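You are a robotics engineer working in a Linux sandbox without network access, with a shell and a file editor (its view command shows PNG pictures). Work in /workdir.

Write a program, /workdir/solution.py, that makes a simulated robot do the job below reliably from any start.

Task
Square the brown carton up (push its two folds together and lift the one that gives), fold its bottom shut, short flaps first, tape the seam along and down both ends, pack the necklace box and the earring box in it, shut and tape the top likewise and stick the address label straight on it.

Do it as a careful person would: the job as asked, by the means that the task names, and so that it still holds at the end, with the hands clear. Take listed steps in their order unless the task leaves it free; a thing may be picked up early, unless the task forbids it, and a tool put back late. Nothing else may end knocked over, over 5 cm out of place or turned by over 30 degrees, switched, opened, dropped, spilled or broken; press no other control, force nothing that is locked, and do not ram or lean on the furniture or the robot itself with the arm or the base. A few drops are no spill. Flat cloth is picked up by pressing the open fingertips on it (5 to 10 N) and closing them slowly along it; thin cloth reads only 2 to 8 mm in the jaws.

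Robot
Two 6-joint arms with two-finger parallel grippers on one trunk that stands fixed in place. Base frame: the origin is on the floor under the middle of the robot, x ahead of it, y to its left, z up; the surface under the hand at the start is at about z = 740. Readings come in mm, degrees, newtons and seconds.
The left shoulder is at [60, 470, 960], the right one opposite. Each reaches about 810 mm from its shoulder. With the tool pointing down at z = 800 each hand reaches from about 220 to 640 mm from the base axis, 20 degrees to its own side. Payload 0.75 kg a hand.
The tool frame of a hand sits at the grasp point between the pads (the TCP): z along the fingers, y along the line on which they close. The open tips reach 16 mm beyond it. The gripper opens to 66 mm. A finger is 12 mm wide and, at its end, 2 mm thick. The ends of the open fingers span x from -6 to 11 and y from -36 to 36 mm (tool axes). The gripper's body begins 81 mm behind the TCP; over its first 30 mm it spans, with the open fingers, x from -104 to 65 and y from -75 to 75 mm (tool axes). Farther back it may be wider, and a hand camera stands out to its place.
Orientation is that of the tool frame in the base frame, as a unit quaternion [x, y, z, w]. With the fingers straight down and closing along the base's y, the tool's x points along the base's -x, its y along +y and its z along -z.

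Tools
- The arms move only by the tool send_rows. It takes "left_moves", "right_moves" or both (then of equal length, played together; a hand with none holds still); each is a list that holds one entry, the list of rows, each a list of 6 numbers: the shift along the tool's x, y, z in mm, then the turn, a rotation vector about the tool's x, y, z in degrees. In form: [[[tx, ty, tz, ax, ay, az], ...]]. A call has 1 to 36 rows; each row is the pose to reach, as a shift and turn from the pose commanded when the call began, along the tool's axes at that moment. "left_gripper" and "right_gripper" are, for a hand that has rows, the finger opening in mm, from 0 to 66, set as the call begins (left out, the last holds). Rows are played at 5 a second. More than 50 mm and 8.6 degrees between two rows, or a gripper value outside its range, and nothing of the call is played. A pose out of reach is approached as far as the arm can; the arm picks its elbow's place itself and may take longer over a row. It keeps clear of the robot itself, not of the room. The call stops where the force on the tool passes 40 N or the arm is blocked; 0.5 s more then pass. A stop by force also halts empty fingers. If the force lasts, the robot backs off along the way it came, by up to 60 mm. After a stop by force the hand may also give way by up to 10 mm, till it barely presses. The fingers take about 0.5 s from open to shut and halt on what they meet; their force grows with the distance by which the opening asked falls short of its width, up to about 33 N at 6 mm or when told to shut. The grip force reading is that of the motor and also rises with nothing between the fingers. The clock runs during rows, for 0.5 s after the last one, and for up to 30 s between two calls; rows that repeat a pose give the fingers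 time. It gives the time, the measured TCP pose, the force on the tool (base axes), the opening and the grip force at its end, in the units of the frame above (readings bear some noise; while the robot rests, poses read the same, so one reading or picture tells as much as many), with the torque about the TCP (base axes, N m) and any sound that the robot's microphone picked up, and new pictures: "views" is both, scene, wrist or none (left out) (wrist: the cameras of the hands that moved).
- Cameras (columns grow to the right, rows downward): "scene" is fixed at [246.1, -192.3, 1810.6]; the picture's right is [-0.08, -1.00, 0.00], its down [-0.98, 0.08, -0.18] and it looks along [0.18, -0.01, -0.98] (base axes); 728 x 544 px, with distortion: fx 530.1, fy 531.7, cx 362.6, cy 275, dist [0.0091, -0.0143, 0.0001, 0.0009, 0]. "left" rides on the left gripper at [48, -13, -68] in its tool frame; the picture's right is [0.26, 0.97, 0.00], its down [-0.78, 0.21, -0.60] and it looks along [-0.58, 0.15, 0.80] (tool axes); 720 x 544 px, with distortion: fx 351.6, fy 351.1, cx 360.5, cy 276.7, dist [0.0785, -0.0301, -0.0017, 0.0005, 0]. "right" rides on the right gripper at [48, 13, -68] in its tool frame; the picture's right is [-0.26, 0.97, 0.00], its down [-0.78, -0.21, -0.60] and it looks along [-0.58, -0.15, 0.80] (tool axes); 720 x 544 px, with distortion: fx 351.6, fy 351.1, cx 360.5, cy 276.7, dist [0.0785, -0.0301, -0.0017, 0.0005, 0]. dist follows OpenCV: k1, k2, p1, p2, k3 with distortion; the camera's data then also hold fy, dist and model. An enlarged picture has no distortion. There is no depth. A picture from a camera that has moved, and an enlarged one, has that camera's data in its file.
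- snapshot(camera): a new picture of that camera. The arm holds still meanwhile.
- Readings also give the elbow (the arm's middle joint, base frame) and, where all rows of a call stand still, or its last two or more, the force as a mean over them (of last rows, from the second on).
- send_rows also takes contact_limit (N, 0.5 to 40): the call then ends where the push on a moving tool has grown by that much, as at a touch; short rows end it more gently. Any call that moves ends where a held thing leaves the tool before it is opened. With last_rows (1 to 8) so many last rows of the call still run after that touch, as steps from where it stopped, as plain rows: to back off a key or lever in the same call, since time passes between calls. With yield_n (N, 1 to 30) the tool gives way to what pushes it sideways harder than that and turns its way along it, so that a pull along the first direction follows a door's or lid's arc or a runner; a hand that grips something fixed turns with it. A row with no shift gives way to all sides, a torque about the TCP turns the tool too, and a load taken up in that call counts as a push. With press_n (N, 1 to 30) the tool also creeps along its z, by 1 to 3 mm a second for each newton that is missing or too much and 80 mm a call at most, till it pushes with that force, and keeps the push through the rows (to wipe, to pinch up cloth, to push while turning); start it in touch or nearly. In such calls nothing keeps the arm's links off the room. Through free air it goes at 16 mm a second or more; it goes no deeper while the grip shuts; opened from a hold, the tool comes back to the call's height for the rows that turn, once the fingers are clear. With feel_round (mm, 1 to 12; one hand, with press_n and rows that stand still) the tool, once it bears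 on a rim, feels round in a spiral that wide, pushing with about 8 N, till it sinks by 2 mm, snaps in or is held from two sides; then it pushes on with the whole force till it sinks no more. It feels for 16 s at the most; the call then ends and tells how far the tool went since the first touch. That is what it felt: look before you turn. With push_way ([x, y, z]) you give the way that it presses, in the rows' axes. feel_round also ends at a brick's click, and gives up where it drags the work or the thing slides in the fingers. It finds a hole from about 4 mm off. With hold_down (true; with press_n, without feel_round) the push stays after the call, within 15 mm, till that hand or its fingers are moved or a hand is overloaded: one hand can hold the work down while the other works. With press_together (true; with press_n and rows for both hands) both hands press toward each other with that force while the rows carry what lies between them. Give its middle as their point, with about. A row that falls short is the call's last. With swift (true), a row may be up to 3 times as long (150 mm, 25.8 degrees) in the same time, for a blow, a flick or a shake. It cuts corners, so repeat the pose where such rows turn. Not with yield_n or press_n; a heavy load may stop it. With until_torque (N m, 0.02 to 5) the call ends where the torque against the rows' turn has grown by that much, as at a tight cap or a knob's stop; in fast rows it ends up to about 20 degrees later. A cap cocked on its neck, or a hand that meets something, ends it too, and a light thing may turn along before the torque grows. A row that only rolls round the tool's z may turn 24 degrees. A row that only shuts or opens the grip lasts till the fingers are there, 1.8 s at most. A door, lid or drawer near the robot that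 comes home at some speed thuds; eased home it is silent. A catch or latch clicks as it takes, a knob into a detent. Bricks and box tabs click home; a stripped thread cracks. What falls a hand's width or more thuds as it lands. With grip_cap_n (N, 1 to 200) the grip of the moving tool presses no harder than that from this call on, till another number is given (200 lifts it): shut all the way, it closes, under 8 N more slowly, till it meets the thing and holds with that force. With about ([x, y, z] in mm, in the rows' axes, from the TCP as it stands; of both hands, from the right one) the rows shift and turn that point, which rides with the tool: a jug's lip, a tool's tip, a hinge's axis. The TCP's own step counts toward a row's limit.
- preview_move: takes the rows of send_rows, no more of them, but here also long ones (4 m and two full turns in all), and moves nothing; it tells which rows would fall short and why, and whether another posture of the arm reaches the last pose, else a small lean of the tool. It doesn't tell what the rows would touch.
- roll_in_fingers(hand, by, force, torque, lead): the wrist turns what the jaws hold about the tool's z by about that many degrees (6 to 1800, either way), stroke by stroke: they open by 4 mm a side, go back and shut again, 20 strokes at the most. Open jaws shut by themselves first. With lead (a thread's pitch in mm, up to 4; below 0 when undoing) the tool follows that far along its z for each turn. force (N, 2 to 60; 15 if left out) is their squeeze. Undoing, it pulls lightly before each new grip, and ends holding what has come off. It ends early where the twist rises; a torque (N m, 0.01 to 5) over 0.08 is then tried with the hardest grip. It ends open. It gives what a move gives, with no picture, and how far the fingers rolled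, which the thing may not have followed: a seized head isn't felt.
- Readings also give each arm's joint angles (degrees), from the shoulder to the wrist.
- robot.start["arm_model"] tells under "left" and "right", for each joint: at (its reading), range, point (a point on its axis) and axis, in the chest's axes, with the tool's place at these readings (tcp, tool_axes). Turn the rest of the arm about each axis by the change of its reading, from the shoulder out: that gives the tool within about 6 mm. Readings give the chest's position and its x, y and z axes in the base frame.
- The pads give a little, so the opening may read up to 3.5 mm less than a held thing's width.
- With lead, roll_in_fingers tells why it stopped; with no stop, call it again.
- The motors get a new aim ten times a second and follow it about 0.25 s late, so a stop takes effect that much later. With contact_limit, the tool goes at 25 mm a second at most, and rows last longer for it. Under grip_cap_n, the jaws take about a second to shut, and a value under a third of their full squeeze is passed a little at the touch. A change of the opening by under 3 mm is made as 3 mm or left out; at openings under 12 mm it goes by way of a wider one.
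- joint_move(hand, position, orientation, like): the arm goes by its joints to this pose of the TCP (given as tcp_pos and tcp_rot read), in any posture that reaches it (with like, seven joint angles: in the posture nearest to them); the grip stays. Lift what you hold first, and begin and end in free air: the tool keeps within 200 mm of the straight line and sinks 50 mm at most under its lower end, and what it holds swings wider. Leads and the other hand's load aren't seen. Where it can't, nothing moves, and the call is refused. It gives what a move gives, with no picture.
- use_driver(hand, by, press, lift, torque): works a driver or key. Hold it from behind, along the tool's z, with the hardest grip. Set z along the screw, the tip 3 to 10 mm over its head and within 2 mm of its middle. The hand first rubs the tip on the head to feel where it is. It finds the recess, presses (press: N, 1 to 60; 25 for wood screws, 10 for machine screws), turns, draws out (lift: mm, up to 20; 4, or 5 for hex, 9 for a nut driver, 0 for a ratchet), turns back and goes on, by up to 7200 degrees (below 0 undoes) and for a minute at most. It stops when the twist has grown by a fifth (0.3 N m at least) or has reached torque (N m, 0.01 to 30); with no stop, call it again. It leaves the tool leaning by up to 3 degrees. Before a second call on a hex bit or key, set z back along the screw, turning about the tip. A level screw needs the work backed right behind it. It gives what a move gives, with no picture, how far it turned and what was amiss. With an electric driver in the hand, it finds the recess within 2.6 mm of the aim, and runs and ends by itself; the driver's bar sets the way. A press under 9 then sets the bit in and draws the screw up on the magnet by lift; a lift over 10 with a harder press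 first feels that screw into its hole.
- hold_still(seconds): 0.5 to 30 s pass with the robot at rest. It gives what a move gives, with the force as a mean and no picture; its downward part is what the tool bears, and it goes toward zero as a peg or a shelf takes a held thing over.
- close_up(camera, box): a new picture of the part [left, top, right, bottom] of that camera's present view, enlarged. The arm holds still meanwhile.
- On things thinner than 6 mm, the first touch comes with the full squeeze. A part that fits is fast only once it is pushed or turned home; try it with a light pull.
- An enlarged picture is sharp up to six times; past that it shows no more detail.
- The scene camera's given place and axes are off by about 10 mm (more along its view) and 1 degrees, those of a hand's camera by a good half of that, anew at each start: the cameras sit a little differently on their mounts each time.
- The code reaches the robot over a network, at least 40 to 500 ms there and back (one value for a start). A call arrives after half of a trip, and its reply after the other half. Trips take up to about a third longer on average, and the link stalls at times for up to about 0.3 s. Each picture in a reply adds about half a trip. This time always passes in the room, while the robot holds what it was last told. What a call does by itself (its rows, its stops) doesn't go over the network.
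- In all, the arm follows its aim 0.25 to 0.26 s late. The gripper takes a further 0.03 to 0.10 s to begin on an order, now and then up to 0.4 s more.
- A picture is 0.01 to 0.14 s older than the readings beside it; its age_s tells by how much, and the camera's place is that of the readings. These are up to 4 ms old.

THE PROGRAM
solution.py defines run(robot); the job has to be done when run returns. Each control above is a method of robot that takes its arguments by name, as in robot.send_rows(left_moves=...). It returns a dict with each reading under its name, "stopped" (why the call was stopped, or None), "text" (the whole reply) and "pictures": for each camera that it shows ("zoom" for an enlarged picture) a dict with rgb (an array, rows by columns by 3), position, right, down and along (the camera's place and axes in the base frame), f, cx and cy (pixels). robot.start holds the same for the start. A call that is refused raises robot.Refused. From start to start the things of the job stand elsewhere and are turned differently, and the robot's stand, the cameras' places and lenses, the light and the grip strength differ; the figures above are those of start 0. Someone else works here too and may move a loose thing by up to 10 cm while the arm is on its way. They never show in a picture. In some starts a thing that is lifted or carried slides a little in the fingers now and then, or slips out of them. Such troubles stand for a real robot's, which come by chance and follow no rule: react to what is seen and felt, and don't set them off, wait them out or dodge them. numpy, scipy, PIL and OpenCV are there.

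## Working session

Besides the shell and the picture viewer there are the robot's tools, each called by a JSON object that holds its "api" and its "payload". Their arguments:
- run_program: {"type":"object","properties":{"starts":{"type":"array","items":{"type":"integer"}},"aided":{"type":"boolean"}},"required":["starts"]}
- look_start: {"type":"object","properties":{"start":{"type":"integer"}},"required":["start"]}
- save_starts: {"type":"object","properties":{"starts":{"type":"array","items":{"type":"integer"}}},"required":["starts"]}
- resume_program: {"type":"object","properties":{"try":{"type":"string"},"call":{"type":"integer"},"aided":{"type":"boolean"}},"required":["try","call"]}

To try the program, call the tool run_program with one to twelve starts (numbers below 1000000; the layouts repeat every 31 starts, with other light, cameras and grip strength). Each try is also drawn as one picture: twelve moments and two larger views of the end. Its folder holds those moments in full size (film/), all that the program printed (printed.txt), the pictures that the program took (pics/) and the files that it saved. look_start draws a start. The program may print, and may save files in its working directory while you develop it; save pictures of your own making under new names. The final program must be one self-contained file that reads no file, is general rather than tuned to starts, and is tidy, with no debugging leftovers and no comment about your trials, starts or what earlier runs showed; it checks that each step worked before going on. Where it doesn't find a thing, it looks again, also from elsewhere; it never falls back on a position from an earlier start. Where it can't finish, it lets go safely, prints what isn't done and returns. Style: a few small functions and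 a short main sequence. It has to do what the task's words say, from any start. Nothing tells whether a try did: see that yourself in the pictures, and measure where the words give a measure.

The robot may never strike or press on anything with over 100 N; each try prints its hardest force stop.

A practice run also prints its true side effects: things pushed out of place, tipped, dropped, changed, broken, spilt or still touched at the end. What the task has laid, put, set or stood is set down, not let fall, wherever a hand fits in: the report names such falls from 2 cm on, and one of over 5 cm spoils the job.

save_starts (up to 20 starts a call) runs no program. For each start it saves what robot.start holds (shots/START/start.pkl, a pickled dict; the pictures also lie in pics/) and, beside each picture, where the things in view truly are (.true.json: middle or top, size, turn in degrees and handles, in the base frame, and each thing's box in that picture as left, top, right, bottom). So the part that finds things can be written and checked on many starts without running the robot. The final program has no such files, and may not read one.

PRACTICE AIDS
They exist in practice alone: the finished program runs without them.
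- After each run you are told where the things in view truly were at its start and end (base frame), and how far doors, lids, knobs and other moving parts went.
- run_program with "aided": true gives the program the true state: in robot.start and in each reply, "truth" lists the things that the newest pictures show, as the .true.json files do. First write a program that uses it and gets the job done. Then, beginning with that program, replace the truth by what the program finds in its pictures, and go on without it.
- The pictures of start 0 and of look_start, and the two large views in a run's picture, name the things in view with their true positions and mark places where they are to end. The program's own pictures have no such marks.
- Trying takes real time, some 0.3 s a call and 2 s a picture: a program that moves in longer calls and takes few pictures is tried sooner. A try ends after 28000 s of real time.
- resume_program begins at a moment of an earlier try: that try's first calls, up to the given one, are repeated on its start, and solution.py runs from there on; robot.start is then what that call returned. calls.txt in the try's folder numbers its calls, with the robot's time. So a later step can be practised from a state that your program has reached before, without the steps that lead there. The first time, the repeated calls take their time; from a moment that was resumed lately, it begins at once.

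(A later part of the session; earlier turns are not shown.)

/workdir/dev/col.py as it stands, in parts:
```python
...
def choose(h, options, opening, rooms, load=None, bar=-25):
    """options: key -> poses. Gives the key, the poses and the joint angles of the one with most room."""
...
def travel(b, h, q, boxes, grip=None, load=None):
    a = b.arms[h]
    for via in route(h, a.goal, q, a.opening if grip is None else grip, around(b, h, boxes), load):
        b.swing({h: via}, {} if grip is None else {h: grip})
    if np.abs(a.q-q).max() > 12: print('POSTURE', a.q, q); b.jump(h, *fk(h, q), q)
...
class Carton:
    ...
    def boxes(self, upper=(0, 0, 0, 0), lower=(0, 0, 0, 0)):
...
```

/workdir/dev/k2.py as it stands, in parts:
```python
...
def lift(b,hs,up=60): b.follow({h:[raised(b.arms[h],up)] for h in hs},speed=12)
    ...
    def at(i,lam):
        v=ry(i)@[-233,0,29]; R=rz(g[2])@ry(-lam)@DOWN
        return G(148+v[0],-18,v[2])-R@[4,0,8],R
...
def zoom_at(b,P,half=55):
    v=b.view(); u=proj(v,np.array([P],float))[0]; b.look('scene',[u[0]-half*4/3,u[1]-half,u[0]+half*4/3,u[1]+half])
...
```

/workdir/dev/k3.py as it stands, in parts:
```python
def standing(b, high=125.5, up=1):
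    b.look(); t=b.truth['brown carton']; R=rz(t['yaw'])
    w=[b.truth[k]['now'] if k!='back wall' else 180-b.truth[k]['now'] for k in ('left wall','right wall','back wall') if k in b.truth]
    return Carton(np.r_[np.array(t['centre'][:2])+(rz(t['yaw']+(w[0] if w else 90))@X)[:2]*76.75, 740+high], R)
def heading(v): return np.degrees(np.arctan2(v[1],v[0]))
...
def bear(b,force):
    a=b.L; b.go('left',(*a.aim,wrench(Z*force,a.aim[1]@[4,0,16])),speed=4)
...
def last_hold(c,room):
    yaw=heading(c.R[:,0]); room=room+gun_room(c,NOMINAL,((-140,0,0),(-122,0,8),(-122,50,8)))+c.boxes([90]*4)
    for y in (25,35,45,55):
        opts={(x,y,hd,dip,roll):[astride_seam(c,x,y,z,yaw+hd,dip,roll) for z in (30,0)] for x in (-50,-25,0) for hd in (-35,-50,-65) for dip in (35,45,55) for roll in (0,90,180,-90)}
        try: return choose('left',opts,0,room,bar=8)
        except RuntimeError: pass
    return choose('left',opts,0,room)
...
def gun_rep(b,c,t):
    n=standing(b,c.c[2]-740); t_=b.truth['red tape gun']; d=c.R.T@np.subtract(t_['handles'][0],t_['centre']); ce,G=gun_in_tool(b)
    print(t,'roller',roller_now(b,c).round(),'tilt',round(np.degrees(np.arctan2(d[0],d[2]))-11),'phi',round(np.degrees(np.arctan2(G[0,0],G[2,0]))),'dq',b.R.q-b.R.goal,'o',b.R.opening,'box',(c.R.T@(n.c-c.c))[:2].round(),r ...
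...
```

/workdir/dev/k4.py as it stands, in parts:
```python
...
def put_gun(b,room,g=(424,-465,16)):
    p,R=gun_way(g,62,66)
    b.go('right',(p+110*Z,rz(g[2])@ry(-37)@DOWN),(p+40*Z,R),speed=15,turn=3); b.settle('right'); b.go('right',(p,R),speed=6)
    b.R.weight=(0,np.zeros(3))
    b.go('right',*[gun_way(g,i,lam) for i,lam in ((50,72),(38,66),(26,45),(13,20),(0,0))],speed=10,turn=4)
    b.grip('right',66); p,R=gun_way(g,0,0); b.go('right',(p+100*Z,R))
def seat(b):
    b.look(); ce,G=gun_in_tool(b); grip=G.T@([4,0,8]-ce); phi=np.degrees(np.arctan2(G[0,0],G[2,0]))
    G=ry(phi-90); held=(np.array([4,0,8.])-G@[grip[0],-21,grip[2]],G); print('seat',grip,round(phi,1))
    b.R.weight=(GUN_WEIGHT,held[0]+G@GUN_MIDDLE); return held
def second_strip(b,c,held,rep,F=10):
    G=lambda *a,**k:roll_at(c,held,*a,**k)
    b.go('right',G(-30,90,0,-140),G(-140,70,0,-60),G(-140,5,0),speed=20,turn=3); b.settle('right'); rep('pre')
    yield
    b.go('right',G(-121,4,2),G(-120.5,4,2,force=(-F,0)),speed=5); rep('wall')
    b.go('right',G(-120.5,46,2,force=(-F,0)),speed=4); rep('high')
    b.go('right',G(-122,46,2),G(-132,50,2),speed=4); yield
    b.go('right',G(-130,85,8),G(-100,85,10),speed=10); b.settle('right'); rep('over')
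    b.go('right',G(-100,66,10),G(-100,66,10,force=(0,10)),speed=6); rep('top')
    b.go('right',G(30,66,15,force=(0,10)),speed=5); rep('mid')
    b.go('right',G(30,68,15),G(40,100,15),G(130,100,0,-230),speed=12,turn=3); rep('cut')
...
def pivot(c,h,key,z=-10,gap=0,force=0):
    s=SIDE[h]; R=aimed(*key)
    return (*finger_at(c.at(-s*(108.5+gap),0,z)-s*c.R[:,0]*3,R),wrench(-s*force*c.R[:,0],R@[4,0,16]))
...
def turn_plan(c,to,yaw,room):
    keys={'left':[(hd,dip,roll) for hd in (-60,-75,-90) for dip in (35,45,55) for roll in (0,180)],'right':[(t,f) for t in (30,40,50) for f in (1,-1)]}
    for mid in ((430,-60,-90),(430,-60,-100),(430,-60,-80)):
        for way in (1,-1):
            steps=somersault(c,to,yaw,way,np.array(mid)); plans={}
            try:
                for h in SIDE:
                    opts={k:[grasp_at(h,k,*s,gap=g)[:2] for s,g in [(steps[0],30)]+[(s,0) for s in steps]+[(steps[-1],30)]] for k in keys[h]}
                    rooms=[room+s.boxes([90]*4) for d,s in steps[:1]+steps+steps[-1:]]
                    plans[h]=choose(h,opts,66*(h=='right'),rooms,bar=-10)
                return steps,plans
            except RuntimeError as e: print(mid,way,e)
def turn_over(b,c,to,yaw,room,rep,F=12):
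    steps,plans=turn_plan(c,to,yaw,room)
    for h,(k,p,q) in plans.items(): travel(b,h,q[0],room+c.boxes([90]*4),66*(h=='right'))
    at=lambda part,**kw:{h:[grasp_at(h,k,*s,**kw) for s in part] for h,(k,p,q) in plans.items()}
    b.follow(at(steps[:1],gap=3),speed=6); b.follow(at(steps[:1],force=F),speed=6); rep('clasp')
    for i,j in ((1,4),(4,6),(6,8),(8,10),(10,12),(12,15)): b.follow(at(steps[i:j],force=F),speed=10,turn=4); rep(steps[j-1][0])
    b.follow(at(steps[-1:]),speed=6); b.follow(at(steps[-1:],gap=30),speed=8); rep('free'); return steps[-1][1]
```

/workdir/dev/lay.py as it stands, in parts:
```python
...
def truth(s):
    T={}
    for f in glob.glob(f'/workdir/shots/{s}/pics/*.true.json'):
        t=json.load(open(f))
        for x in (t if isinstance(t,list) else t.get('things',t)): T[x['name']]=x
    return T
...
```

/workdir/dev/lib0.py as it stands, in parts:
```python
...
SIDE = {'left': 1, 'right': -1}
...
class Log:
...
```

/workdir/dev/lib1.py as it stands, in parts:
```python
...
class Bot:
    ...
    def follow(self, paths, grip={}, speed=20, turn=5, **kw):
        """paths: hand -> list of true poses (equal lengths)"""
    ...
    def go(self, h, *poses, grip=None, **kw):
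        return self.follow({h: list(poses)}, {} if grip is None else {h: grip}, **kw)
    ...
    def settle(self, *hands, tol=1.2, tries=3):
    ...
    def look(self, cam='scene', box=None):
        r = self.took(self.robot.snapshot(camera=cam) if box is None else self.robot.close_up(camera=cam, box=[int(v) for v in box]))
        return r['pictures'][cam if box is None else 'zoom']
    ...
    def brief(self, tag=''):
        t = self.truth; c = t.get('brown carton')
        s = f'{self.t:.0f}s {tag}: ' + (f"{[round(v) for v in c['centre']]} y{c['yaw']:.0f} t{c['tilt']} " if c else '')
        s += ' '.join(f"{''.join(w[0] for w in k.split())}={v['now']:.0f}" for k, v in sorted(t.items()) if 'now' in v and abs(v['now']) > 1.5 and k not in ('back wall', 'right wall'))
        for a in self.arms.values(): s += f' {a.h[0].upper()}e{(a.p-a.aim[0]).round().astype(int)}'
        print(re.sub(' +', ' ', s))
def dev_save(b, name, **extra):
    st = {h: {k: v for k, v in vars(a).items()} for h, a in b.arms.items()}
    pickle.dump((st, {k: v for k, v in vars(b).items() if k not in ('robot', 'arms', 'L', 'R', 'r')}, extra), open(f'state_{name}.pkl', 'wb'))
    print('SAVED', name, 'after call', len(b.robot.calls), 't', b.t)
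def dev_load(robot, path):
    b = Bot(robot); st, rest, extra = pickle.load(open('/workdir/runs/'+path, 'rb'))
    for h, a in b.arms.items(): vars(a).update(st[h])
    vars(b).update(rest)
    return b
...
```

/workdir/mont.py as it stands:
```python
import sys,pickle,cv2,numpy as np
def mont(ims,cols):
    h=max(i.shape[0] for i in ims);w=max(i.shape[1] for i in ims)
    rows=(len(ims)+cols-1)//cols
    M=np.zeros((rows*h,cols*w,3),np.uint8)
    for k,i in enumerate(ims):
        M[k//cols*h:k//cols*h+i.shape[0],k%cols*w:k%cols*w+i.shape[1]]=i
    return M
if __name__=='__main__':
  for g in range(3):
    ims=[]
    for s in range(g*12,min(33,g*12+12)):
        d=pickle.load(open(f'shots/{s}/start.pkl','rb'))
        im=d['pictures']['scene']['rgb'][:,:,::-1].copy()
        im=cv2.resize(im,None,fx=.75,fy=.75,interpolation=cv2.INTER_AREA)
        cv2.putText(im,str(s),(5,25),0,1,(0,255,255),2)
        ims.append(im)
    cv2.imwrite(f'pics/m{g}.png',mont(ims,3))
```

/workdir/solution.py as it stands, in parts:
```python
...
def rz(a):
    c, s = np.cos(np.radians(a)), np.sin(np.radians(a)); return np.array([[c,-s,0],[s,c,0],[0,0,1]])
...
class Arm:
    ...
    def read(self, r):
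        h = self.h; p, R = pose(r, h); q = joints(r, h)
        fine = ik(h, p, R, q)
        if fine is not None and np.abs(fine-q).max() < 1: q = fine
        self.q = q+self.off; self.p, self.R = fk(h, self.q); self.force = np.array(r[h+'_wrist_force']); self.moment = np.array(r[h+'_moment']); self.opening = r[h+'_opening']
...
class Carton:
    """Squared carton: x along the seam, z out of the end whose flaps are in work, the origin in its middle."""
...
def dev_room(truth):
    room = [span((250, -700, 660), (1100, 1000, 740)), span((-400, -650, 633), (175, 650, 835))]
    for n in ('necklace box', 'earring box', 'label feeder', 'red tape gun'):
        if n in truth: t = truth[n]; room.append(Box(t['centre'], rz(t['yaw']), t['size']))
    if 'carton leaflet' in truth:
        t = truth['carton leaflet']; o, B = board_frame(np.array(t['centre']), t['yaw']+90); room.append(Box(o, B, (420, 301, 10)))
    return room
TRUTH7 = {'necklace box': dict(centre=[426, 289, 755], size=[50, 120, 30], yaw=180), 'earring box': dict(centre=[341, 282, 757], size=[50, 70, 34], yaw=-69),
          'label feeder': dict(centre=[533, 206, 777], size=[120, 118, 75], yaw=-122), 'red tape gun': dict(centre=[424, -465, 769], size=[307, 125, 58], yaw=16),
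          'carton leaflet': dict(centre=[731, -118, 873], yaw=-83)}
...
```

```bash
cd /workdir; sed -i "s/66\*(h=='right'),rooms,bar=-10/66*(h=='right'),rooms,bar=-30/; s/for t in (30,40,50) for f in (1,-1)\]}/for t in (30,40,50,60) for f in (1,-1)]}/" dev/k4.py; ./mk k1 k2 k3 k4 e40; cat > /tmp/t.py <<'E'
exec(open('/workdir/solution.py').read()); exec(open('/workdir/dev/tools.py').read())
room=dev_room(TRUTH7)
for c in (Carton((433,-85,865.5),rz(-50)),Carton((521,-217,865.5),rz(-47))):
    r=turn_plan(c,(425,-92),-51,room)
    if r:
        for h,(k,p,q) in r[1].items(): print(np.array(q).round().T)
E
time python3 /tmp/t.py
```

```text
   choose left [-75  35   0] score 6 [ 50.  23. 117. -61. -24.  43.] [ 51.  31. 117. -45. -28.  27.]
   choose right [50  1] score -13 [17. 57. 43. 36. 97. 66.] [  17.   56.   54.   37.   88. -120.]
[[ 50.  50.  50.  43.  38.  37.  37.  37.  37.  37.  37.  37.  38.  44.  51.  51.  51.]
 [ 23.  27.  25.  25.  27.  24.  24.  26.  28.  27.  28.  30.  34.  32.  32.  34.  31.]
 [117. 110. 109. 110. 106. 104. 103. 103. 104. 103. 104. 105. 106. 110. 110. 109. 117.]
 [-61. -68. -73. -80. -88. -95. -96. -95. -91. -93. -88. -83. -75. -65. -55. -51. -45.]
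 [-24. -22. -22. -26. -30. -30. -31. -31. -30. -30. -30. -30. -31. -28. -24. -25. -28.]
 [ 43.  51.  57.  59.  64.  72.  73.  71.  67.  69.  64.  58.  49.  43.  38.  34.  27.]]
[[  17.   20.   20.   19.   23.   22.   16.   13.   13.   12.   13.   18.   24.   20.   20.   20.   17.]
 [  57.   54.   53.   35.   21.   15.   28.   40.   43.   42.   42.   34.   27.   38.   52.   54.   56.]
 [  43.   50.   49.   83.  107.  119.  121.  111.  108.  107.   98.   96.  107.   87.   59.   59.   54.]
 [  36.   37.   37.   43.   53.   80.  108.  103.  101.   99.   82.   59.   59.   46.   37.   38.   37.]
 [  97.   92.   94.   70.   48.   38.   65.   82.   84.   84.   81.   66.   44.   64.   85.   84.   88.]
 [  66.   66.   67.   71.   78.   39.  -16.  -41.  -62.  -80.  -93.  -97. -110. -114. -118. -119. -120.]]
   choose left [-75  35   0] score 1 [ 52.  46.  71.  64.  20. -76.] [  51.   31.  117.  135.   28. -153.]
(430, -60, -90) 1 the right hand has no way
   choose left [-75  35   0] score 1 [ 52.  46.  71.  64.  20. -76.] [  51.   31.  117.  135.   28. -153.]
(430, -60, -90) -1 the right hand has no way
   choose left [-75  35   0] score 1 [ 52.  46.  71.  64.  20. -76.] [  51.   31.  117.  135.   28. -153.]
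(430, -60, -100) 1 the right hand has no way
   choose left [-75  35   0] score 1 [ 52.  46.  71.  64.  20. -76.] [  51.   31.  117.  135.   28. -153.]
(430, -60, -100) -1 the right hand has no way
   choose left [-75  35   0] score 1 [ 52.  46.  71.  64.  20. -76.] [  51.   31.  117.  135.   28. -153.]
(430, -60, -80) 1 the right hand has no way
   choose left [-75  35   0] score 1 [ 52.  46.  71.  64.  20. -76.] [  51.   31.  117.  135.   28. -153.]
(430, -60, -80) -1 the right hand has no way
real	0m3.872s
user	0m3.947s
sys	0m0.112s
```

```bash
cd /workdir; python3 - <<'E'
s=open('dev/k4.py').read()
s=s.replace("G(-140,70,0,-60),G(-140,5,0),speed=20","G(-155,70,0,-60),G(-150,5,0),speed=20")
s=s.replace("""    b.go('right',G(-130,85,8),G(-100,85,10),speed=10); b.settle('right'); rep('over')
    b.go('right',G(-100,66,10),G(-100,66,10,force=(0,10)),speed=6); rep('top')""","""    c=standing(b,c.c[2]-740); held=seat(b)
    b.go('right',G(-135,85,8),G(-88,85,10),speed=10); b.settle('right'); rep('over')
    b.go('right',G(-88,66,10),G(-88,66,10,force=(0,10)),speed=6); rep('top')""")
open('dev/k4.py','w').write(s)
E
cat > dev/e40.py <<'E'
def run(robot):
    robot=Log(robot); b=dev_load(robot,'070_start7/state_strip1.pkl'); room=dev_room(TRUTH7)
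    c=standing(b); held=seat(b)
    def rep(t): gun_rep(b,c,t)
    k,p,q=last_hold(c,room); travel(b,'left',q[0],room+c.boxes([90]*4),0); b.go('left',p[1],speed=6)
    g=second_strip(b,c,held,rep,9.5); next(g); bear(b,22); next(g)
    b.go('left',p[0],(p[0][0]+c.R@[-30,110,40],p[0][1]),speed=12); list(g); zoom_at(b,c.at(0,0,50),80)
    put_gun(b,room); c=standing(b); dev_save(b,'taped')
    def rep(t): b.look(); b.brief(t)
    c=turn_over(b,c,(425,-92),-51,room,rep); print(c.c,c.R[:,0]); lift(b,SIDE,100); rep('end'); dev_save(b,'turned')
E
./mk k1 k2 k3 k4 e40
```

```text
(no output)
```

{"api": "resume_program", "payload": {"try": "070_start7", "call": 195, "aided": true}}

```text
start 7: the program ran to its end; ended at 583 s after 60 calls; force stops 0; side effects: none; picture: runs/072_start7/film.png
truly, at the start (base frame, mm): brown carton middle [415.0, -60.0, 742.0], turned -89.0 degrees; necklace box middle [366.0, 119.0, 755.0], turned -120.0 degrees; brown carton inside top [371.0, -61.0, 818.0], turned -89.0 degrees; earring box middle [341.0, 282.0, 757.0], turned -69.0 degrees; address label middle [501.0, 226.0, 815.0], turned -122.0 degrees; label feeder middle [533.0, 206.0, 777.0], turned -122.0 degrees; brown carton left bottom flap middle [330.0, -32.0, 748.0], turned to 0.0 degrees (shut 90.0, open 0.0); brown carton front bottom flap middle [327.0, -62.0, 742.0], turned to 0.0 degrees (shut 90.0, open 0.0); brown carton left wall middle [415.0, -30.0, 748.0], turned to 2.0 degrees (shut 90.0, open 0.0); brown carton back bottom flap middle [330.0, -212.0, 751.0], turned to 0.0 degrees (shut 90.0, open 0.0); brown carton back wall middle [419.0, -210.0, 751.0], turned to 178.0 degrees (shut 90.0, open 0.0); brown carton left top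 flap middle [500.0, -28.0, 748.0], turned to 0.0 degrees (shut 90.0, open 0.0); brown carton front top flap middle [504.0, -58.0, 742.0], turned to 0.0 degrees (shut 90.0, open 0.0); brown carton back top flap middle [508.0, -208.0, 751.0], turned to 0.0 degrees (shut 90.0, open 0.0); duster middle [336.0, 502.0, 760.0], its own corners [[322.0, 521.0, 741.0], [285.0, 430.0, 746.0], [390.0, 440.0, 741.0], [392.0, 612.0, 741.0]], 18% lying open
truly, at the end (base frame, mm): brown carton middle [466.0, -47.0, 866.0], turned -61.0 degrees; necklace box middle [426.0, 289.0, 755.0], turned 180.0 degrees; brown carton inside top [533.0, -10.0, 911.0], turned -61.0 degrees; earring box middle [341.0, 282.0, 757.0], turned -69.0 degrees; address label middle [501.0, 226.0, 815.0], turned -122.0 degrees; brown carton right wall middle [586.0, -106.0, 866.0], turned to 87.4 degrees (shut 90.0, open 0.0); brown carton right bottom flap middle [569.0, -72.0, 911.0], turned to 93.3 degrees (shut 90.0, open 0.0); brown carton left wall middle [482.0, 81.0, 866.0], turned to 87.4 degrees (shut 90.0, open 0.0); brown carton left bottom flap middle [500.0, 47.0, 913.0], turned to 90.3 degrees (shut 90.0, open 0.0); brown carton front bottom flap middle [499.0, -28.0, 917.0], turned to 90.2 degrees (shut 90.0, open 0.0); brown carton right top flap middle [586.0, -106.0, 782.0], turned to 0.0 degrees (shut 90.0, open 0.0); brown carton front top flap middle [466.0, -47.0, 778.0], turned to -0.2 degrees (shut 90.0, open 0.0); brown carton left top flap middle [483.0, 80.0, 782.0], turned to 1.2 degrees (shut 90.0, open 0.0); brown carton back bottom flap middle [570.0, 3.0, 917.0], turned to 90.3 degrees (shut 90.0, open 0.0); brown carton back wall middle [603.0, 22.0, 866.0], turned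 to 92.6 degrees (shut 90.0, open 0.0); carton leaflet middle [751.0, -113.0, 873.0], turned -86.0 degrees
truly, parts that move: brown carton left bottom flap turns from 90 (shut) to 0 (open) degrees: 0 at the start, 0 to 90.8 on the way, 90.3 at the end; brown carton front bottom flap turns from 90 (shut) to 0 (open) degrees: 0 at the start, 0 to 90.3 on the way, 90.2 at the end; brown carton left wall turns from 90 (shut) to 0 (open) degrees: 2 at the start, 2 to 87.4 on the way, 87.4 at the end; brown carton back bottom flap turns from 90 (shut) to 0 (open) degrees: 0 at the start, 0 to 90.4 on the way, 90.3 at the end; brown carton back wall turns from 90 (shut) to 0 (open) degrees: 178 at the start, 92.6 to 178 on the way, 92.6 at the end; brown carton left top flap turns from 90 (shut) to 0 (open) degrees: 0 at the start, 0 to 1.2 on the way, 1.2 at the end; brown carton front top flap turns from 90 (shut) to 0 (open) degrees: 0 at the start, -0.2 to 2.1 on the way, -0.2 at the end; brown carton back top flap turns from 90 (shut) to 0 (open) degrees: 0 at the start, 0 to 0 on the way, 0 at the end
core 14 [40. 46. 49. 45. 76. 97.] [40. 47. 52. 46. 73. 94.]
pre roller [-127.   -1.    3.] tilt -5 phi 33 dq [ 0.1  0.1  0.6 -0.2  0.1  0. ] o 22.5 box [0. 0.] -50 M -0.2 Le [ 4. -1.  2.]
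wall roller [-122.    4.   -3.] tilt 2 phi 31 dq [ 0.5  0.4 -0.1 -0.3  0.8 -0. ] o 23.7 box [ 0. -1.] -50 M 2.1 Le [ 2. -1.  2.]
  EXTRA 477.9 send_rows {'heard': 'rip, rip'}
high roller [-122.    3.   37.] tilt 2 phi 31 dq [ 0.7  0.3  0.3 -0.9  0.7  0.3] o 23.7 box [ 0. -1.] -50 M 1.6 Le [ 2. -1.  2.]
seat [-89.  -18.9  -5.3] 32.0
over roller [-89.  -2.  85.] tilt 11 phi 32 dq [-0.  -0.   0.1  0.  -0.  -0. ] o 21.9 box [0. 0.] -50 M -0.2 Le [2. 1. 0.]
  EXTRA 495.4 send_rows {'heard': 'rip'}
top roller [-83.  -3.  66.] tilt 9 phi 31 dq [ 0.  -0.2  0.2 -0.   0.6 -0.2] o 21.9 box [-1. -1.] -50 M -0.1 Le [2. 1. 0.]
  EXTRA 502.2 send_rows {'heard': 'rip, rip, rip, rip'}
mid roller [34. -4. 66.] tilt 14 phi 32 dq [ 0.  -0.4  0.6  0.2  0.2  0.1] o 21.9 box [0. 0.] -50 M 0.1 Le [ 2.  1. -0.]
  EXTRA 509.3 send_rows {'heard': 'snap'}
cut roller [ 129. -231.   98.] tilt 0 phi 32 dq [-0.3  0.1  0.3  0.5  0.1 -0.4] o 21.9 box [-1. -1.] -50 M 0.0 Le [ 2.  1. -1.]
  EXTRA None close_up {'3.40 times; it has an f, cx and cy of its own': ''}
  EXTRA 514.4 send_rows {'heard': 'thud'}
STOP 514.4 stopped in row 13 (right hand): the held thing left the tool; the comm []
SAVED taped after call 37 t 532.2
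   choose left [-75  35   0] score 6 [ 50.  23. 117. -60. -24.  43.] [ 51.  31. 117. -45. -28.  27.]
   choose right [50  1] score -13 [17. 57. 43. 36. 96. 65.] [  17.   56.   54.   37.   88. -120.]
551s clasp: [376, -137, 867] y-48 t90 bbf=90 fbf=90 lbf=91 lw=87 rbf=94 Le[-1 -4 4] Re[ 2 -5 2]
555s 0: [412, -69, 866] y-76 t90 bbf=90 fbf=90 lbf=91 lw=87 rbf=94 Le[-3 -3 5] Re[ 5 -3 1]
559s 45: [405, -75, 866] y-78 t90 bbf=90 fbf=90 lbf=90 lw=87 rbf=94 Le[-4 -7 8] Re[-4 5 3]
564s 90: [424, -77, 866] y-72 t90 bbf=90 fbf=90 lbf=90 lw=87 rbf=93 Le[-7 -9 7] Re[-4 5 3]
567s 135: [440, -76, 866] y-67 t90 bbf=90 fbf=90 lbf=90 lw=87 rbf=93 Le[ -6 -10 8] Re[-2 6 3]
572s 180: [446, -73, 866] y-65 t90 bbf=90 fbf=90 lbf=90 lw=87 rbf=93 Le[ -6 -11 9] Re[-3 7 4]
575s 180: [466, -47, 866] y-61 t90 bbf=90 fbf=90 lbf=90 lw=87 rbf=93 Le[ 5 -8 14] Re[-11 10 1]
579s free: [466, -47, 866] y-61 t90 bbf=90 fbf=90 lbf=90 lw=87 rbf=93 Le[ 1 -3 2] Re[ 1 -1 1]
[425. -92. 794.] [ 0.6 -0.8  0. ]
582s end: [466, -47, 866] y-61 t90 bbf=90 fbf=90 lbf=90 lw=87 rbf=93 Le[-1 -1 1] Re[ 0 -2 1]
SAVED turned after call 60 t 582.3
```

```bash
cd /workdir; ./show 072 -14: 4 0.55; sed -n 218,236p runs/072*/calls.txt
```

```text
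14 pictures
218 495.4 s send_rows
219 495.6 s snapshot
220 502.2 s send_rows
221 502.4 s snapshot
222 509.3 s send_rows
223 509.7 s snapshot
224 510.0 s snapshot
225 510.4 s close_up
226 514.4 s send_rows
227 515.4 s joint_move
228 522.2 s send_rows
229 528.8 s send_rows
230 530.4 s send_rows
231 532.2 s send_rows
232 532.4 s snapshot
233 541.3 s send_rows
234 543.3 s send_rows
235 547.5 s send_rows
236 549.3 s send_rows
```

View /workdir/pics/a.png

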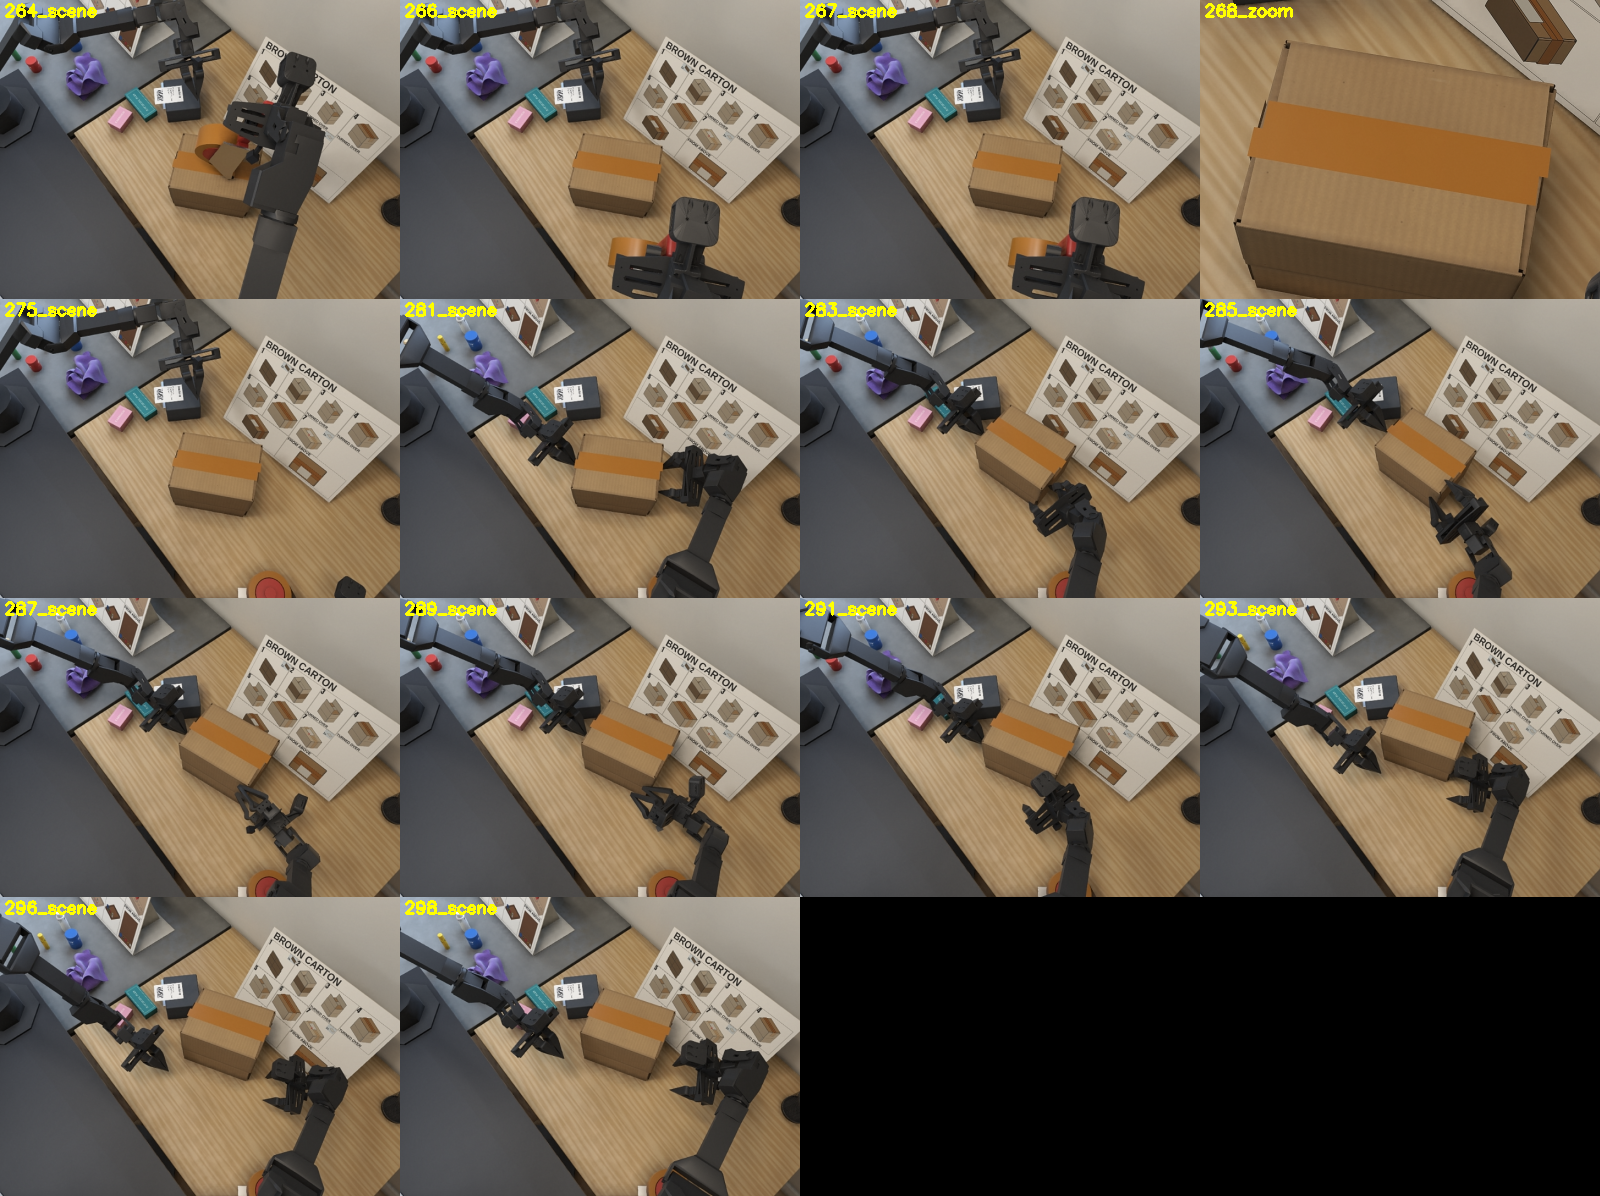

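```bash
cd /workdir
cat > dev/e41.py <<'E'
def run(robot):
    robot=Log(robot); b=dev_load(robot,'072_start7/state_taped.pkl'); room=dev_room(TRUTH7)
    c=standing(b); y0=heading(c.R[:,0])
    def rep(t): b.look(); w=[b.truth.get(k+' wall',{}).get('centre') for k in ('left','right')]; b.brief(t); print('      walls',w)
    def way(c0,to,yaw): return [Carton(c0.c+np.r_[to-c0.c[:2],0]*k+Z*25,rz(y0+(yaw-y0)*k)) for k in (0,.33,.66,1)]
    steps=way(c,np.array([430,-60]),-90); end=Carton(steps[-1].c-25*Z,steps[-1].R)
    keys={'left':[(hd,dip,roll) for hd in (-60,-75,-90) for dip in (35,45,55) for roll in (0,180)],'right':[(hd,dip,roll) for hd in (80,95,110) for dip in (35,45,55) for roll in (0,180)]}
    plans={h:choose(h,{k:[pivot(c,h,k,z=-5,gap=30)[:2]]+[pivot(s,h,k,z=-5)[:2] for s in steps] for k in keys[h]},0,[room+s.boxes([90]*4) for s in [c]+steps]) for h in SIDE}
    for h,(k,p,q) in plans.items(): travel(b,h,q[0],room+c.boxes([90]*4),0)
    at=lambda part,**kw:{h:[pivot(s,h,k,z=-5,**kw) for s in part] for h,(k,p,q) in plans.items()}
    b.follow(at([c],gap=3),speed=6); rep('near'); b.follow(at([c],force=12),speed=6); rep('clasp')
    b.follow(at(steps[:1],force=12),speed=5); rep('lift'); b.robot.hold_still(seconds=5); rep('5s')
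    for s in steps[1:]: b.follow(at([s],force=12),speed=5); rep(round(heading(s.R[:,0])))
    b.follow(at([end],force=12),speed=5); b.follow(at([end],gap=30),speed=6); rep('free'); dev_save(b,'square')
E
./mk k1 k2 k3 k4 e41
```

```text
(no output)
```

{"api": "resume_program", "payload": {"try": "072_start7", "call": 232, "aided": true}}

```text
start 7: the program ran to its end; ended at 583 s after 22 calls; force stops 0; side effects: none; picture: runs/073_start7/film.png
truly, at the start (base frame, mm): brown carton middle [415.0, -60.0, 742.0], turned -89.0 degrees; necklace box middle [366.0, 119.0, 755.0], turned -120.0 degrees; brown carton inside top [371.0, -61.0, 818.0], turned -89.0 degrees; earring box middle [341.0, 282.0, 757.0], turned -69.0 degrees; address label middle [501.0, 226.0, 815.0], turned -122.0 degrees; label feeder middle [533.0, 206.0, 777.0], turned -122.0 degrees; brown carton left bottom flap middle [330.0, -32.0, 748.0], turned to 0.0 degrees (shut 90.0, open 0.0); brown carton front bottom flap middle [327.0, -62.0, 742.0], turned to 0.0 degrees (shut 90.0, open 0.0); brown carton left wall middle [415.0, -30.0, 748.0], turned to 2.0 degrees (shut 90.0, open 0.0); brown carton back bottom flap middle [330.0, -212.0, 751.0], turned to 0.0 degrees (shut 90.0, open 0.0); brown carton back wall middle [419.0, -210.0, 751.0], turned to 178.0 degrees (shut 90.0, open 0.0); brown carton left top flap middle [500.0, -28.0, 748.0], turned to 0.0 degrees (shut 90.0, open 0.0); brown carton front top flap middle [504.0, -58.0, 742.0], turned to 0.0 degrees (shut 90.0, open 0.0); brown carton back top flap middle [508.0, -208.0, 751.0], turned to 0.0 degrees (shut 90.0, open 0.0); duster middle [336.0, 502.0, 760.0], its own corners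 [[322.0, 521.0, 741.0], [285.0, 430.0, 746.0], [390.0, 440.0, 741.0], [392.0, 612.0, 741.0]], 18% lying open
truly, at the end (base frame, mm): brown carton middle [332.0, -61.0, 866.0], turned -86.0 degrees; necklace box middle [426.0, 289.0, 755.0], turned 180.0 degrees; brown carton inside top [409.0, -56.0, 911.0], turned -86.0 degrees; earring box middle [341.0, 282.0, 757.0], turned -69.0 degrees; address label middle [501.0, 226.0, 815.0], turned -122.0 degrees; brown carton right wall middle [416.0, -166.0, 866.0], turned to 87.4 degrees (shut 90.0, open 0.0); brown carton left wall middle [402.0, 47.0, 866.0], turned to 87.4 degrees (shut 90.0, open 0.0); brown carton right bottom flap middle [415.0, -128.0, 911.0], turned to 93.5 degrees (shut 90.0, open 0.0); brown carton left bottom flap middle [403.0, 9.0, 913.0], turned to 90.6 degrees (shut 90.0, open 0.0); brown carton right top flap middle [416.0, -166.0, 782.0], turned to 0.0 degrees (shut 90.0, open 0.0); brown carton back bottom flap middle [448.0, -60.0, 917.0], turned to 90.3 degrees (shut 90.0, open 0.0); brown carton back wall middle [486.0, -57.0, 866.0], turned to 92.6 degrees (shut 90.0, open 0.0); brown carton front bottom flap middle [371.0, -59.0, 917.0], turned to 90.2 degrees (shut 90.0, open 0.0); label feeder middle [533.0, 206.0, 777.0], turned -122.0 degrees; brown carton back top flap middle [485.0, -58.0, 778.0], turned to 1.1 degrees (shut 90.0, open 0.0); brown carton front top flap middle [333.0, -61.0, 778.0], turned to 1.1 degrees (shut 90.0, open 0.0)
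truly, parts that move: brown carton left bottom flap turns from 90 (shut) to 0 (open) degrees: 0 at the start, 0 to 90.8 on the way, 90.6 at the end; brown carton front bottom flap turns from 90 (shut) to 0 (open) degrees: 0 at the start, 0 to 90.3 on the way, 90.2 at the end; brown carton left wall turns from 90 (shut) to 0 (open) degrees: 2 at the start, 2 to 87.4 on the way, 87.4 at the end; brown carton back bottom flap turns from 90 (shut) to 0 (open) degrees: 0 at the start, 0 to 90.4 on the way, 90.3 at the end; brown carton back wall turns from 90 (shut) to 0 (open) degrees: 178 at the start, 92.6 to 178 on the way, 92.6 at the end; brown carton left top flap turns from 90 (shut) to 0 (open) degrees: 0 at the start, 0 to 1.2 on the way, 1.2 at the end; brown carton front top flap turns from 90 (shut) to 0 (open) degrees: 0 at the start, 0 to 2.1 on the way, 1.1 at the end; brown carton back top flap turns from 90 (shut) to 0 (open) degrees: 0 at the start, 0 to 1.1 on the way, 1.1 at the end
   choose left [-90  35 180] score 12 [  44.   26.  112.  -87.  -36. -125.] [  33.   30.   97. -105.  -45. -111.]
   choose right [110  35   0] score 14 [  12.   48.   67.   55.   82. -115.] [  17.   31.   94.   59.   72. -121.]
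560s near: [371, -131, 866] y-50 t90 bbf=90 fbf=90 lbf=91 lw=87 rbf=94 Le[-1 -1 0] Re[0 0 0]
      walls [[363.0, -2.0, 866.0], [501.0, -165.0, 866.0]]
562s clasp: [381, -134, 867] y-46 t90 bbf=90 fbf=90 lbf=91 lw=87 rbf=94 Le[-1 -4 0] Re[ 1 -4 2]
      walls [[364.0, -6.0, 867.0], [513.0, -159.0, 866.0]]
565s lift: [381, -134, 891] y-46 t92 bbf=90 fbf=90 lbf=91 lw=87 rbf=94 Le[ 0 -4 0] Re[ 1 -6 0]
      walls [[365.0, -6.0, 893.0], [512.0, -160.0, 885.0]]
565s 5s: [382, -135, 895] y-46 t93 bbf=90 fbf=90 lbf=91 lw=87 rbf=94 Le[ 0 -4 0] Re[ 1 -6 0]
      walls [[365.0, -7.0, 896.0], [514.0, -161.0, 887.0]]
574s -63: [368, -113, 867] y-61 t90 bbf=90 fbf=90 lbf=91 lw=87 rbf=94 Le[ 5 -3 6] Re[ 3 -8 0]
      walls [[386.0, 14.0, 867.0], [489.0, -173.0, 866.0]]
576s -76: [353, -92, 866] y-72 t90 bbf=90 fbf=90 lbf=91 lw=87 rbf=94 Le[ 2 -2 2] Re[ 3 -6 1]
      walls [[395.0, 30.0, 866.0], [460.0, -173.0, 866.0]]
578s -90: [333, -63, 866] y-86 t90 bbf=90 fbf=90 lbf=91 lw=87 rbf=94 Le[2 0 1] Re[ 4 -4 1]
      walls [[402.0, 46.0, 866.0], [418.0, -167.0, 866.0]]
582s free: [332, -61, 866] y-86 t90 bbf=90 fbf=90 lbf=91 lw=87 rbf=94 Le[-1 -1 1] Re[0 0 1]
      walls [[402.0, 47.0, 866.0], [416.0, -166.0, 866.0]]
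SAVED square after call 22 t 582.5
```

```bash
cd /workdir; cat > dev/e42.py <<'E'
def run(robot):
    robot=Log(robot); b=dev_load(robot,'073_start7/state_square.pkl'); room=dev_room(TRUTH7)
    c=standing(b); y0=heading(c.R[:,0]); K={'left':(-90,35,180),'right':(110,35,0)}
    def rep(t):
        b.look(); w=[b.truth.get(k+' wall',{}).get('centre') for k in ('left','right')]; k=b.truth['brown carton']
        print(t,k['centre'],k['tilt'],'tips-walls',[(a.p+a.R@[4,0,16]-x).round() for a,x in zip((b.L,b.R),w) if x],'F',b.L.force.round(),b.R.force.round())
    at=lambda part,**kw:{h:[pivot(s,h,k,z=-5,**kw) for s in part] for h,k in K.items()}
    S=lambda dx,dy,dz,dyaw:Carton(c.c+[dx,dy,dz],rz(y0+dyaw))
    b.follow(at([c],gap=25),speed=6); b.follow(at([c],gap=3),speed=6); rep('near'); b.follow(at([c],force=12),speed=6); rep('clasp')
    for s in ((0,0,25,0),(10,0,25,0),(20,0,25,0),(20,0,25,2),(20,0,25,4),(20,0,25,6),(20,0,25,9),(20,0,25,12),(20,0,50,12),(20,0,50,0),(20,0,0,0)):
        b.follow(at([S(*s)],force=12),speed=5); rep(s)
    b.follow(at([S(20,0,0,0)],gap=30),speed=6); rep('free')
E
./mk k1 k2 k3 k4 e42
```

```text
(no output)
```

{"api": "resume_program", "payload": {"try": "073_start7", "call": 254, "aided": true}}

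```text
start 7: the program ran to its end; ended at 617 s after 32 calls; force stops 1, the hardest at 40 N; side effects: none; picture: runs/074_start7/film.png
truly, at the start (base frame, mm): brown carton middle [415.0, -60.0, 742.0], turned -89.0 degrees; necklace box middle [366.0, 119.0, 755.0], turned -120.0 degrees; brown carton inside top [371.0, -61.0, 818.0], turned -89.0 degrees; earring box middle [341.0, 282.0, 757.0], turned -69.0 degrees; address label middle [501.0, 226.0, 815.0], turned -122.0 degrees; label feeder middle [533.0, 206.0, 777.0], turned -122.0 degrees; brown carton left bottom flap middle [330.0, -32.0, 748.0], turned to 0.0 degrees (shut 90.0, open 0.0); brown carton front bottom flap middle [327.0, -62.0, 742.0], turned to 0.0 degrees (shut 90.0, open 0.0); brown carton left wall middle [415.0, -30.0, 748.0], turned to 2.0 degrees (shut 90.0, open 0.0); brown carton back bottom flap middle [330.0, -212.0, 751.0], turned to 0.0 degrees (shut 90.0, open 0.0); brown carton back wall middle [419.0, -210.0, 751.0], turned to 178.0 degrees (shut 90.0, open 0.0); brown carton left top flap middle [500.0, -28.0, 748.0], turned to 0.0 degrees (shut 90.0, open 0.0); brown carton front top flap middle [504.0, -58.0, 742.0], turned to 0.0 degrees (shut 90.0, open 0.0); brown carton back top flap middle [508.0, -208.0, 751.0], turned to 0.0 degrees (shut 90.0, open 0.0); duster middle [336.0, 502.0, 760.0], its own corners [[322.0, 521.0, 741.0], [285.0, 430.0, 746.0], [390.0, 440.0, 741.0], [392.0, 612.0, 741.0]], 18% lying open
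truly, at the end (base frame, mm): brown carton middle [344.0, -67.0, 866.0], turned -81.0 degrees; necklace box middle [426.0, 289.0, 755.0], turned 180.0 degrees; brown carton inside top [419.0, -55.0, 911.0], turned -81.0 degrees; earring box middle [341.0, 282.0, 757.0], turned -69.0 degrees; address label middle [501.0, 226.0, 815.0], turned -122.0 degrees; brown carton right wall middle [437.0, -163.0, 866.0], turned to 87.4 degrees (shut 90.0, open 0.0); brown carton left wall middle [403.0, 47.0, 866.0], turned to 87.4 degrees (shut 90.0, open 0.0); brown carton right bottom flap middle [433.0, -126.0, 911.0], turned to 93.5 degrees (shut 90.0, open 0.0); brown carton left bottom flap middle [407.0, 9.0, 913.0], turned to 90.6 degrees (shut 90.0, open 0.0); brown carton right top flap middle [437.0, -164.0, 782.0], turned to 0.0 degrees (shut 90.0, open 0.0); brown carton back bottom flap middle [459.0, -55.0, 917.0], turned to 90.3 degrees (shut 90.0, open 0.0); brown carton front bottom flap middle [381.0, -61.0, 917.0], turned to 90.2 degrees (shut 90.0, open 0.0); brown carton back wall middle [496.0, -49.0, 866.0], turned to 92.6 degrees (shut 90.0, open 0.0); label feeder middle [533.0, 206.0, 777.0], turned -122.0 degrees; brown carton back top flap middle [494.0, -49.0, 778.0], turned to 3.7 degrees (shut 90.0, open 0.0); brown carton front top flap middle [344.0, -67.0, 778.0], turned to 1.0 degrees (shut 90.0, open 0.0)
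truly, parts that move: brown carton left bottom flap turns from 90 (shut) to 0 (open) degrees: 0 at the start, 0 to 90.7 on the way, 90.6 at the end; brown carton front bottom flap turns from 90 (shut) to 0 (open) degrees: 0 at the start, 0 to 90.3 on the way, 90.2 at the end; brown carton left wall turns from 90 (shut) to 0 (open) degrees: 2 at the start, 2 to 87.4 on the way, 87.4 at the end; brown carton back bottom flap turns from 90 (shut) to 0 (open) degrees: 0 at the start, 0 to 90.4 on the way, 90.3 at the end; brown carton back wall turns from 90 (shut) to 0 (open) degrees: 178 at the start, 92.6 to 178 on the way, 92.6 at the end; brown carton left top flap turns from 90 (shut) to 0 (open) degrees: 0 at the start, 0 to 0 on the way, 0 at the end; brown carton front top flap turns from 90 (shut) to 0 (open) degrees: 0 at the start, -0.5 to 1.1 on the way, 1 at the end; brown carton back top flap turns from 90 (shut) to 0 (open) degrees: 0 at the start, 0 to 15.6 on the way, 3.7 at the end
near [332.0, -60.0, 866.0] 90 tips-walls [array([-3.,  5., -5.]), array([ -1., -10.,  -5.])] F [-12.   9.   3.] [-11.  -6.   4.]
clasp [334.0, -64.0, 866.0] 90 tips-walls [array([ 5.,  5., -6.]), array([-4., -9., -5.])] F [-14.  20.   5.] [-12. -15.   3.]
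(0, 0, 25, 0) [335.0, -65.0, 866.0] 90 tips-walls [array([ 5.,  4., 20.]), array([ -4., -10.,  21.])] F [-5. 13. -9.] [ -1. -12.  -8.]
(10, 0, 25, 0) [335.0, -64.0, 866.0] 90 tips-walls [array([16.,  5., 21.]), array([ 4., -9., 20.])] F [-15.  19.   3.] [-14. -13.   1.]
(20, 0, 25, 0) [335.0, -65.0, 866.0] 90 tips-walls [array([25.,  6., 21.]), array([14., -8., 21.])] F [-15.  18.   2.] [-14. -13.   1.]
(20, 0, 25, 2) [336.0, -67.0, 866.0] 90 tips-walls [array([22.,  6., 21.]), array([16., -8., 21.])] F [14.  2. -5.] [-13. -12.   2.]
(20, 0, 25, 4) [335.0, -71.0, 866.0] 90 tips-walls [array([25.,  8., 22.]), array([17., -7., 21.])] F [14.  2. -5.] [-13. -12.   2.]
(20, 0, 25, 6) [334.0, -74.0, 866.0] 90 tips-walls [array([25.,  8., 21.]), array([19., -6., 21.])] F [14.  2. -5.] [-13. -12.   1.]
(20, 0, 25, 9) [334.0, -81.0, 866.0] 90 tips-walls [array([26., 11., 21.]), array([18., -4., 21.])] F [12.  2. -4.] [-12. -12.   1.]
(20, 0, 25, 12) [335.0, -86.0, 866.0] 90 tips-walls [array([24., 12., 21.]), array([20., -3., 21.])] F [13.  2. -5.] [-12. -12.   1.]
(20, 0, 50, 12) [335.0, -88.0, 867.0] 90 tips-walls [array([25.,  9., 48.]), array([17., -0., 46.])] F [-4.  6. -8.] [ 3. -4. -7.]
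(20, 0, 50, 0) [329.0, -67.0, 866.0] 90 tips-walls [array([29., -2., 52.]), array([16., -2., 50.])] F [-14.  11.   3.] [16. -1. -4.]
STOP 610.5 stopped in row 10 (right hand): the force on the tool passed its limit []
(20, 0, 0, 0) [348.0, -64.0, 868.0] 91 tips-walls [array([32.,  0., 50.]), array([15., -4., 47.])] F [ 5. -2.  4.] [ 1. -1.  5.]
free [344.0, -67.0, 866.0] 90 tips-walls [array([16., 36., -5.]), array([  2., -37.,  -5.])] F [ 4. -2.  3.] [1. 2. 3.]
```

```bash
cd /workdir; python3 - <<'E'
s=open('dev/e42.py').read()
a=s.index("    b.follow(at([c],gap=25)")
s=s[:a]+'''    for F,moves in ((12,((8,0,0,0),(16,0,0,0),(16,0,4,0),(16,0,8,0),(16,0,14,0),(16,0,20,0))),(6,((0,0,5,0),(0,0,12,0),(0,0,20,0),(-8,0,20,0))),(20,((0,0,5,0),(0,0,12,0),(0,0,20,0),(8,0,20,0)))):
        c=standing(b); y0=heading(c.R[:,0])
        b.follow(at([c],gap=25),speed=6); b.follow(at([c],gap=4),speed=6); b.follow(at([c],force=F),speed=6); rep(f'clasp {F}')
        for s in moves: b.follow(at([S(*s)],force=F),speed=5); rep(s)
        b.follow(at([S(*s[:2],0,0)],force=F),speed=5); b.follow(at([S(*s[:2],0,0)],gap=30),speed=6)
        b.follow(at([S(*s[:2],0,0)],gap=31),{'left':20,'right':20}); b.follow(at([S(*s[:2],0,0)],gap=30),{'left':0,'right':0})
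'''
open('dev/e43.py','w').write(s)
E
./mk k1 k2 k3 k4 e43
```

```text
(no output)
```

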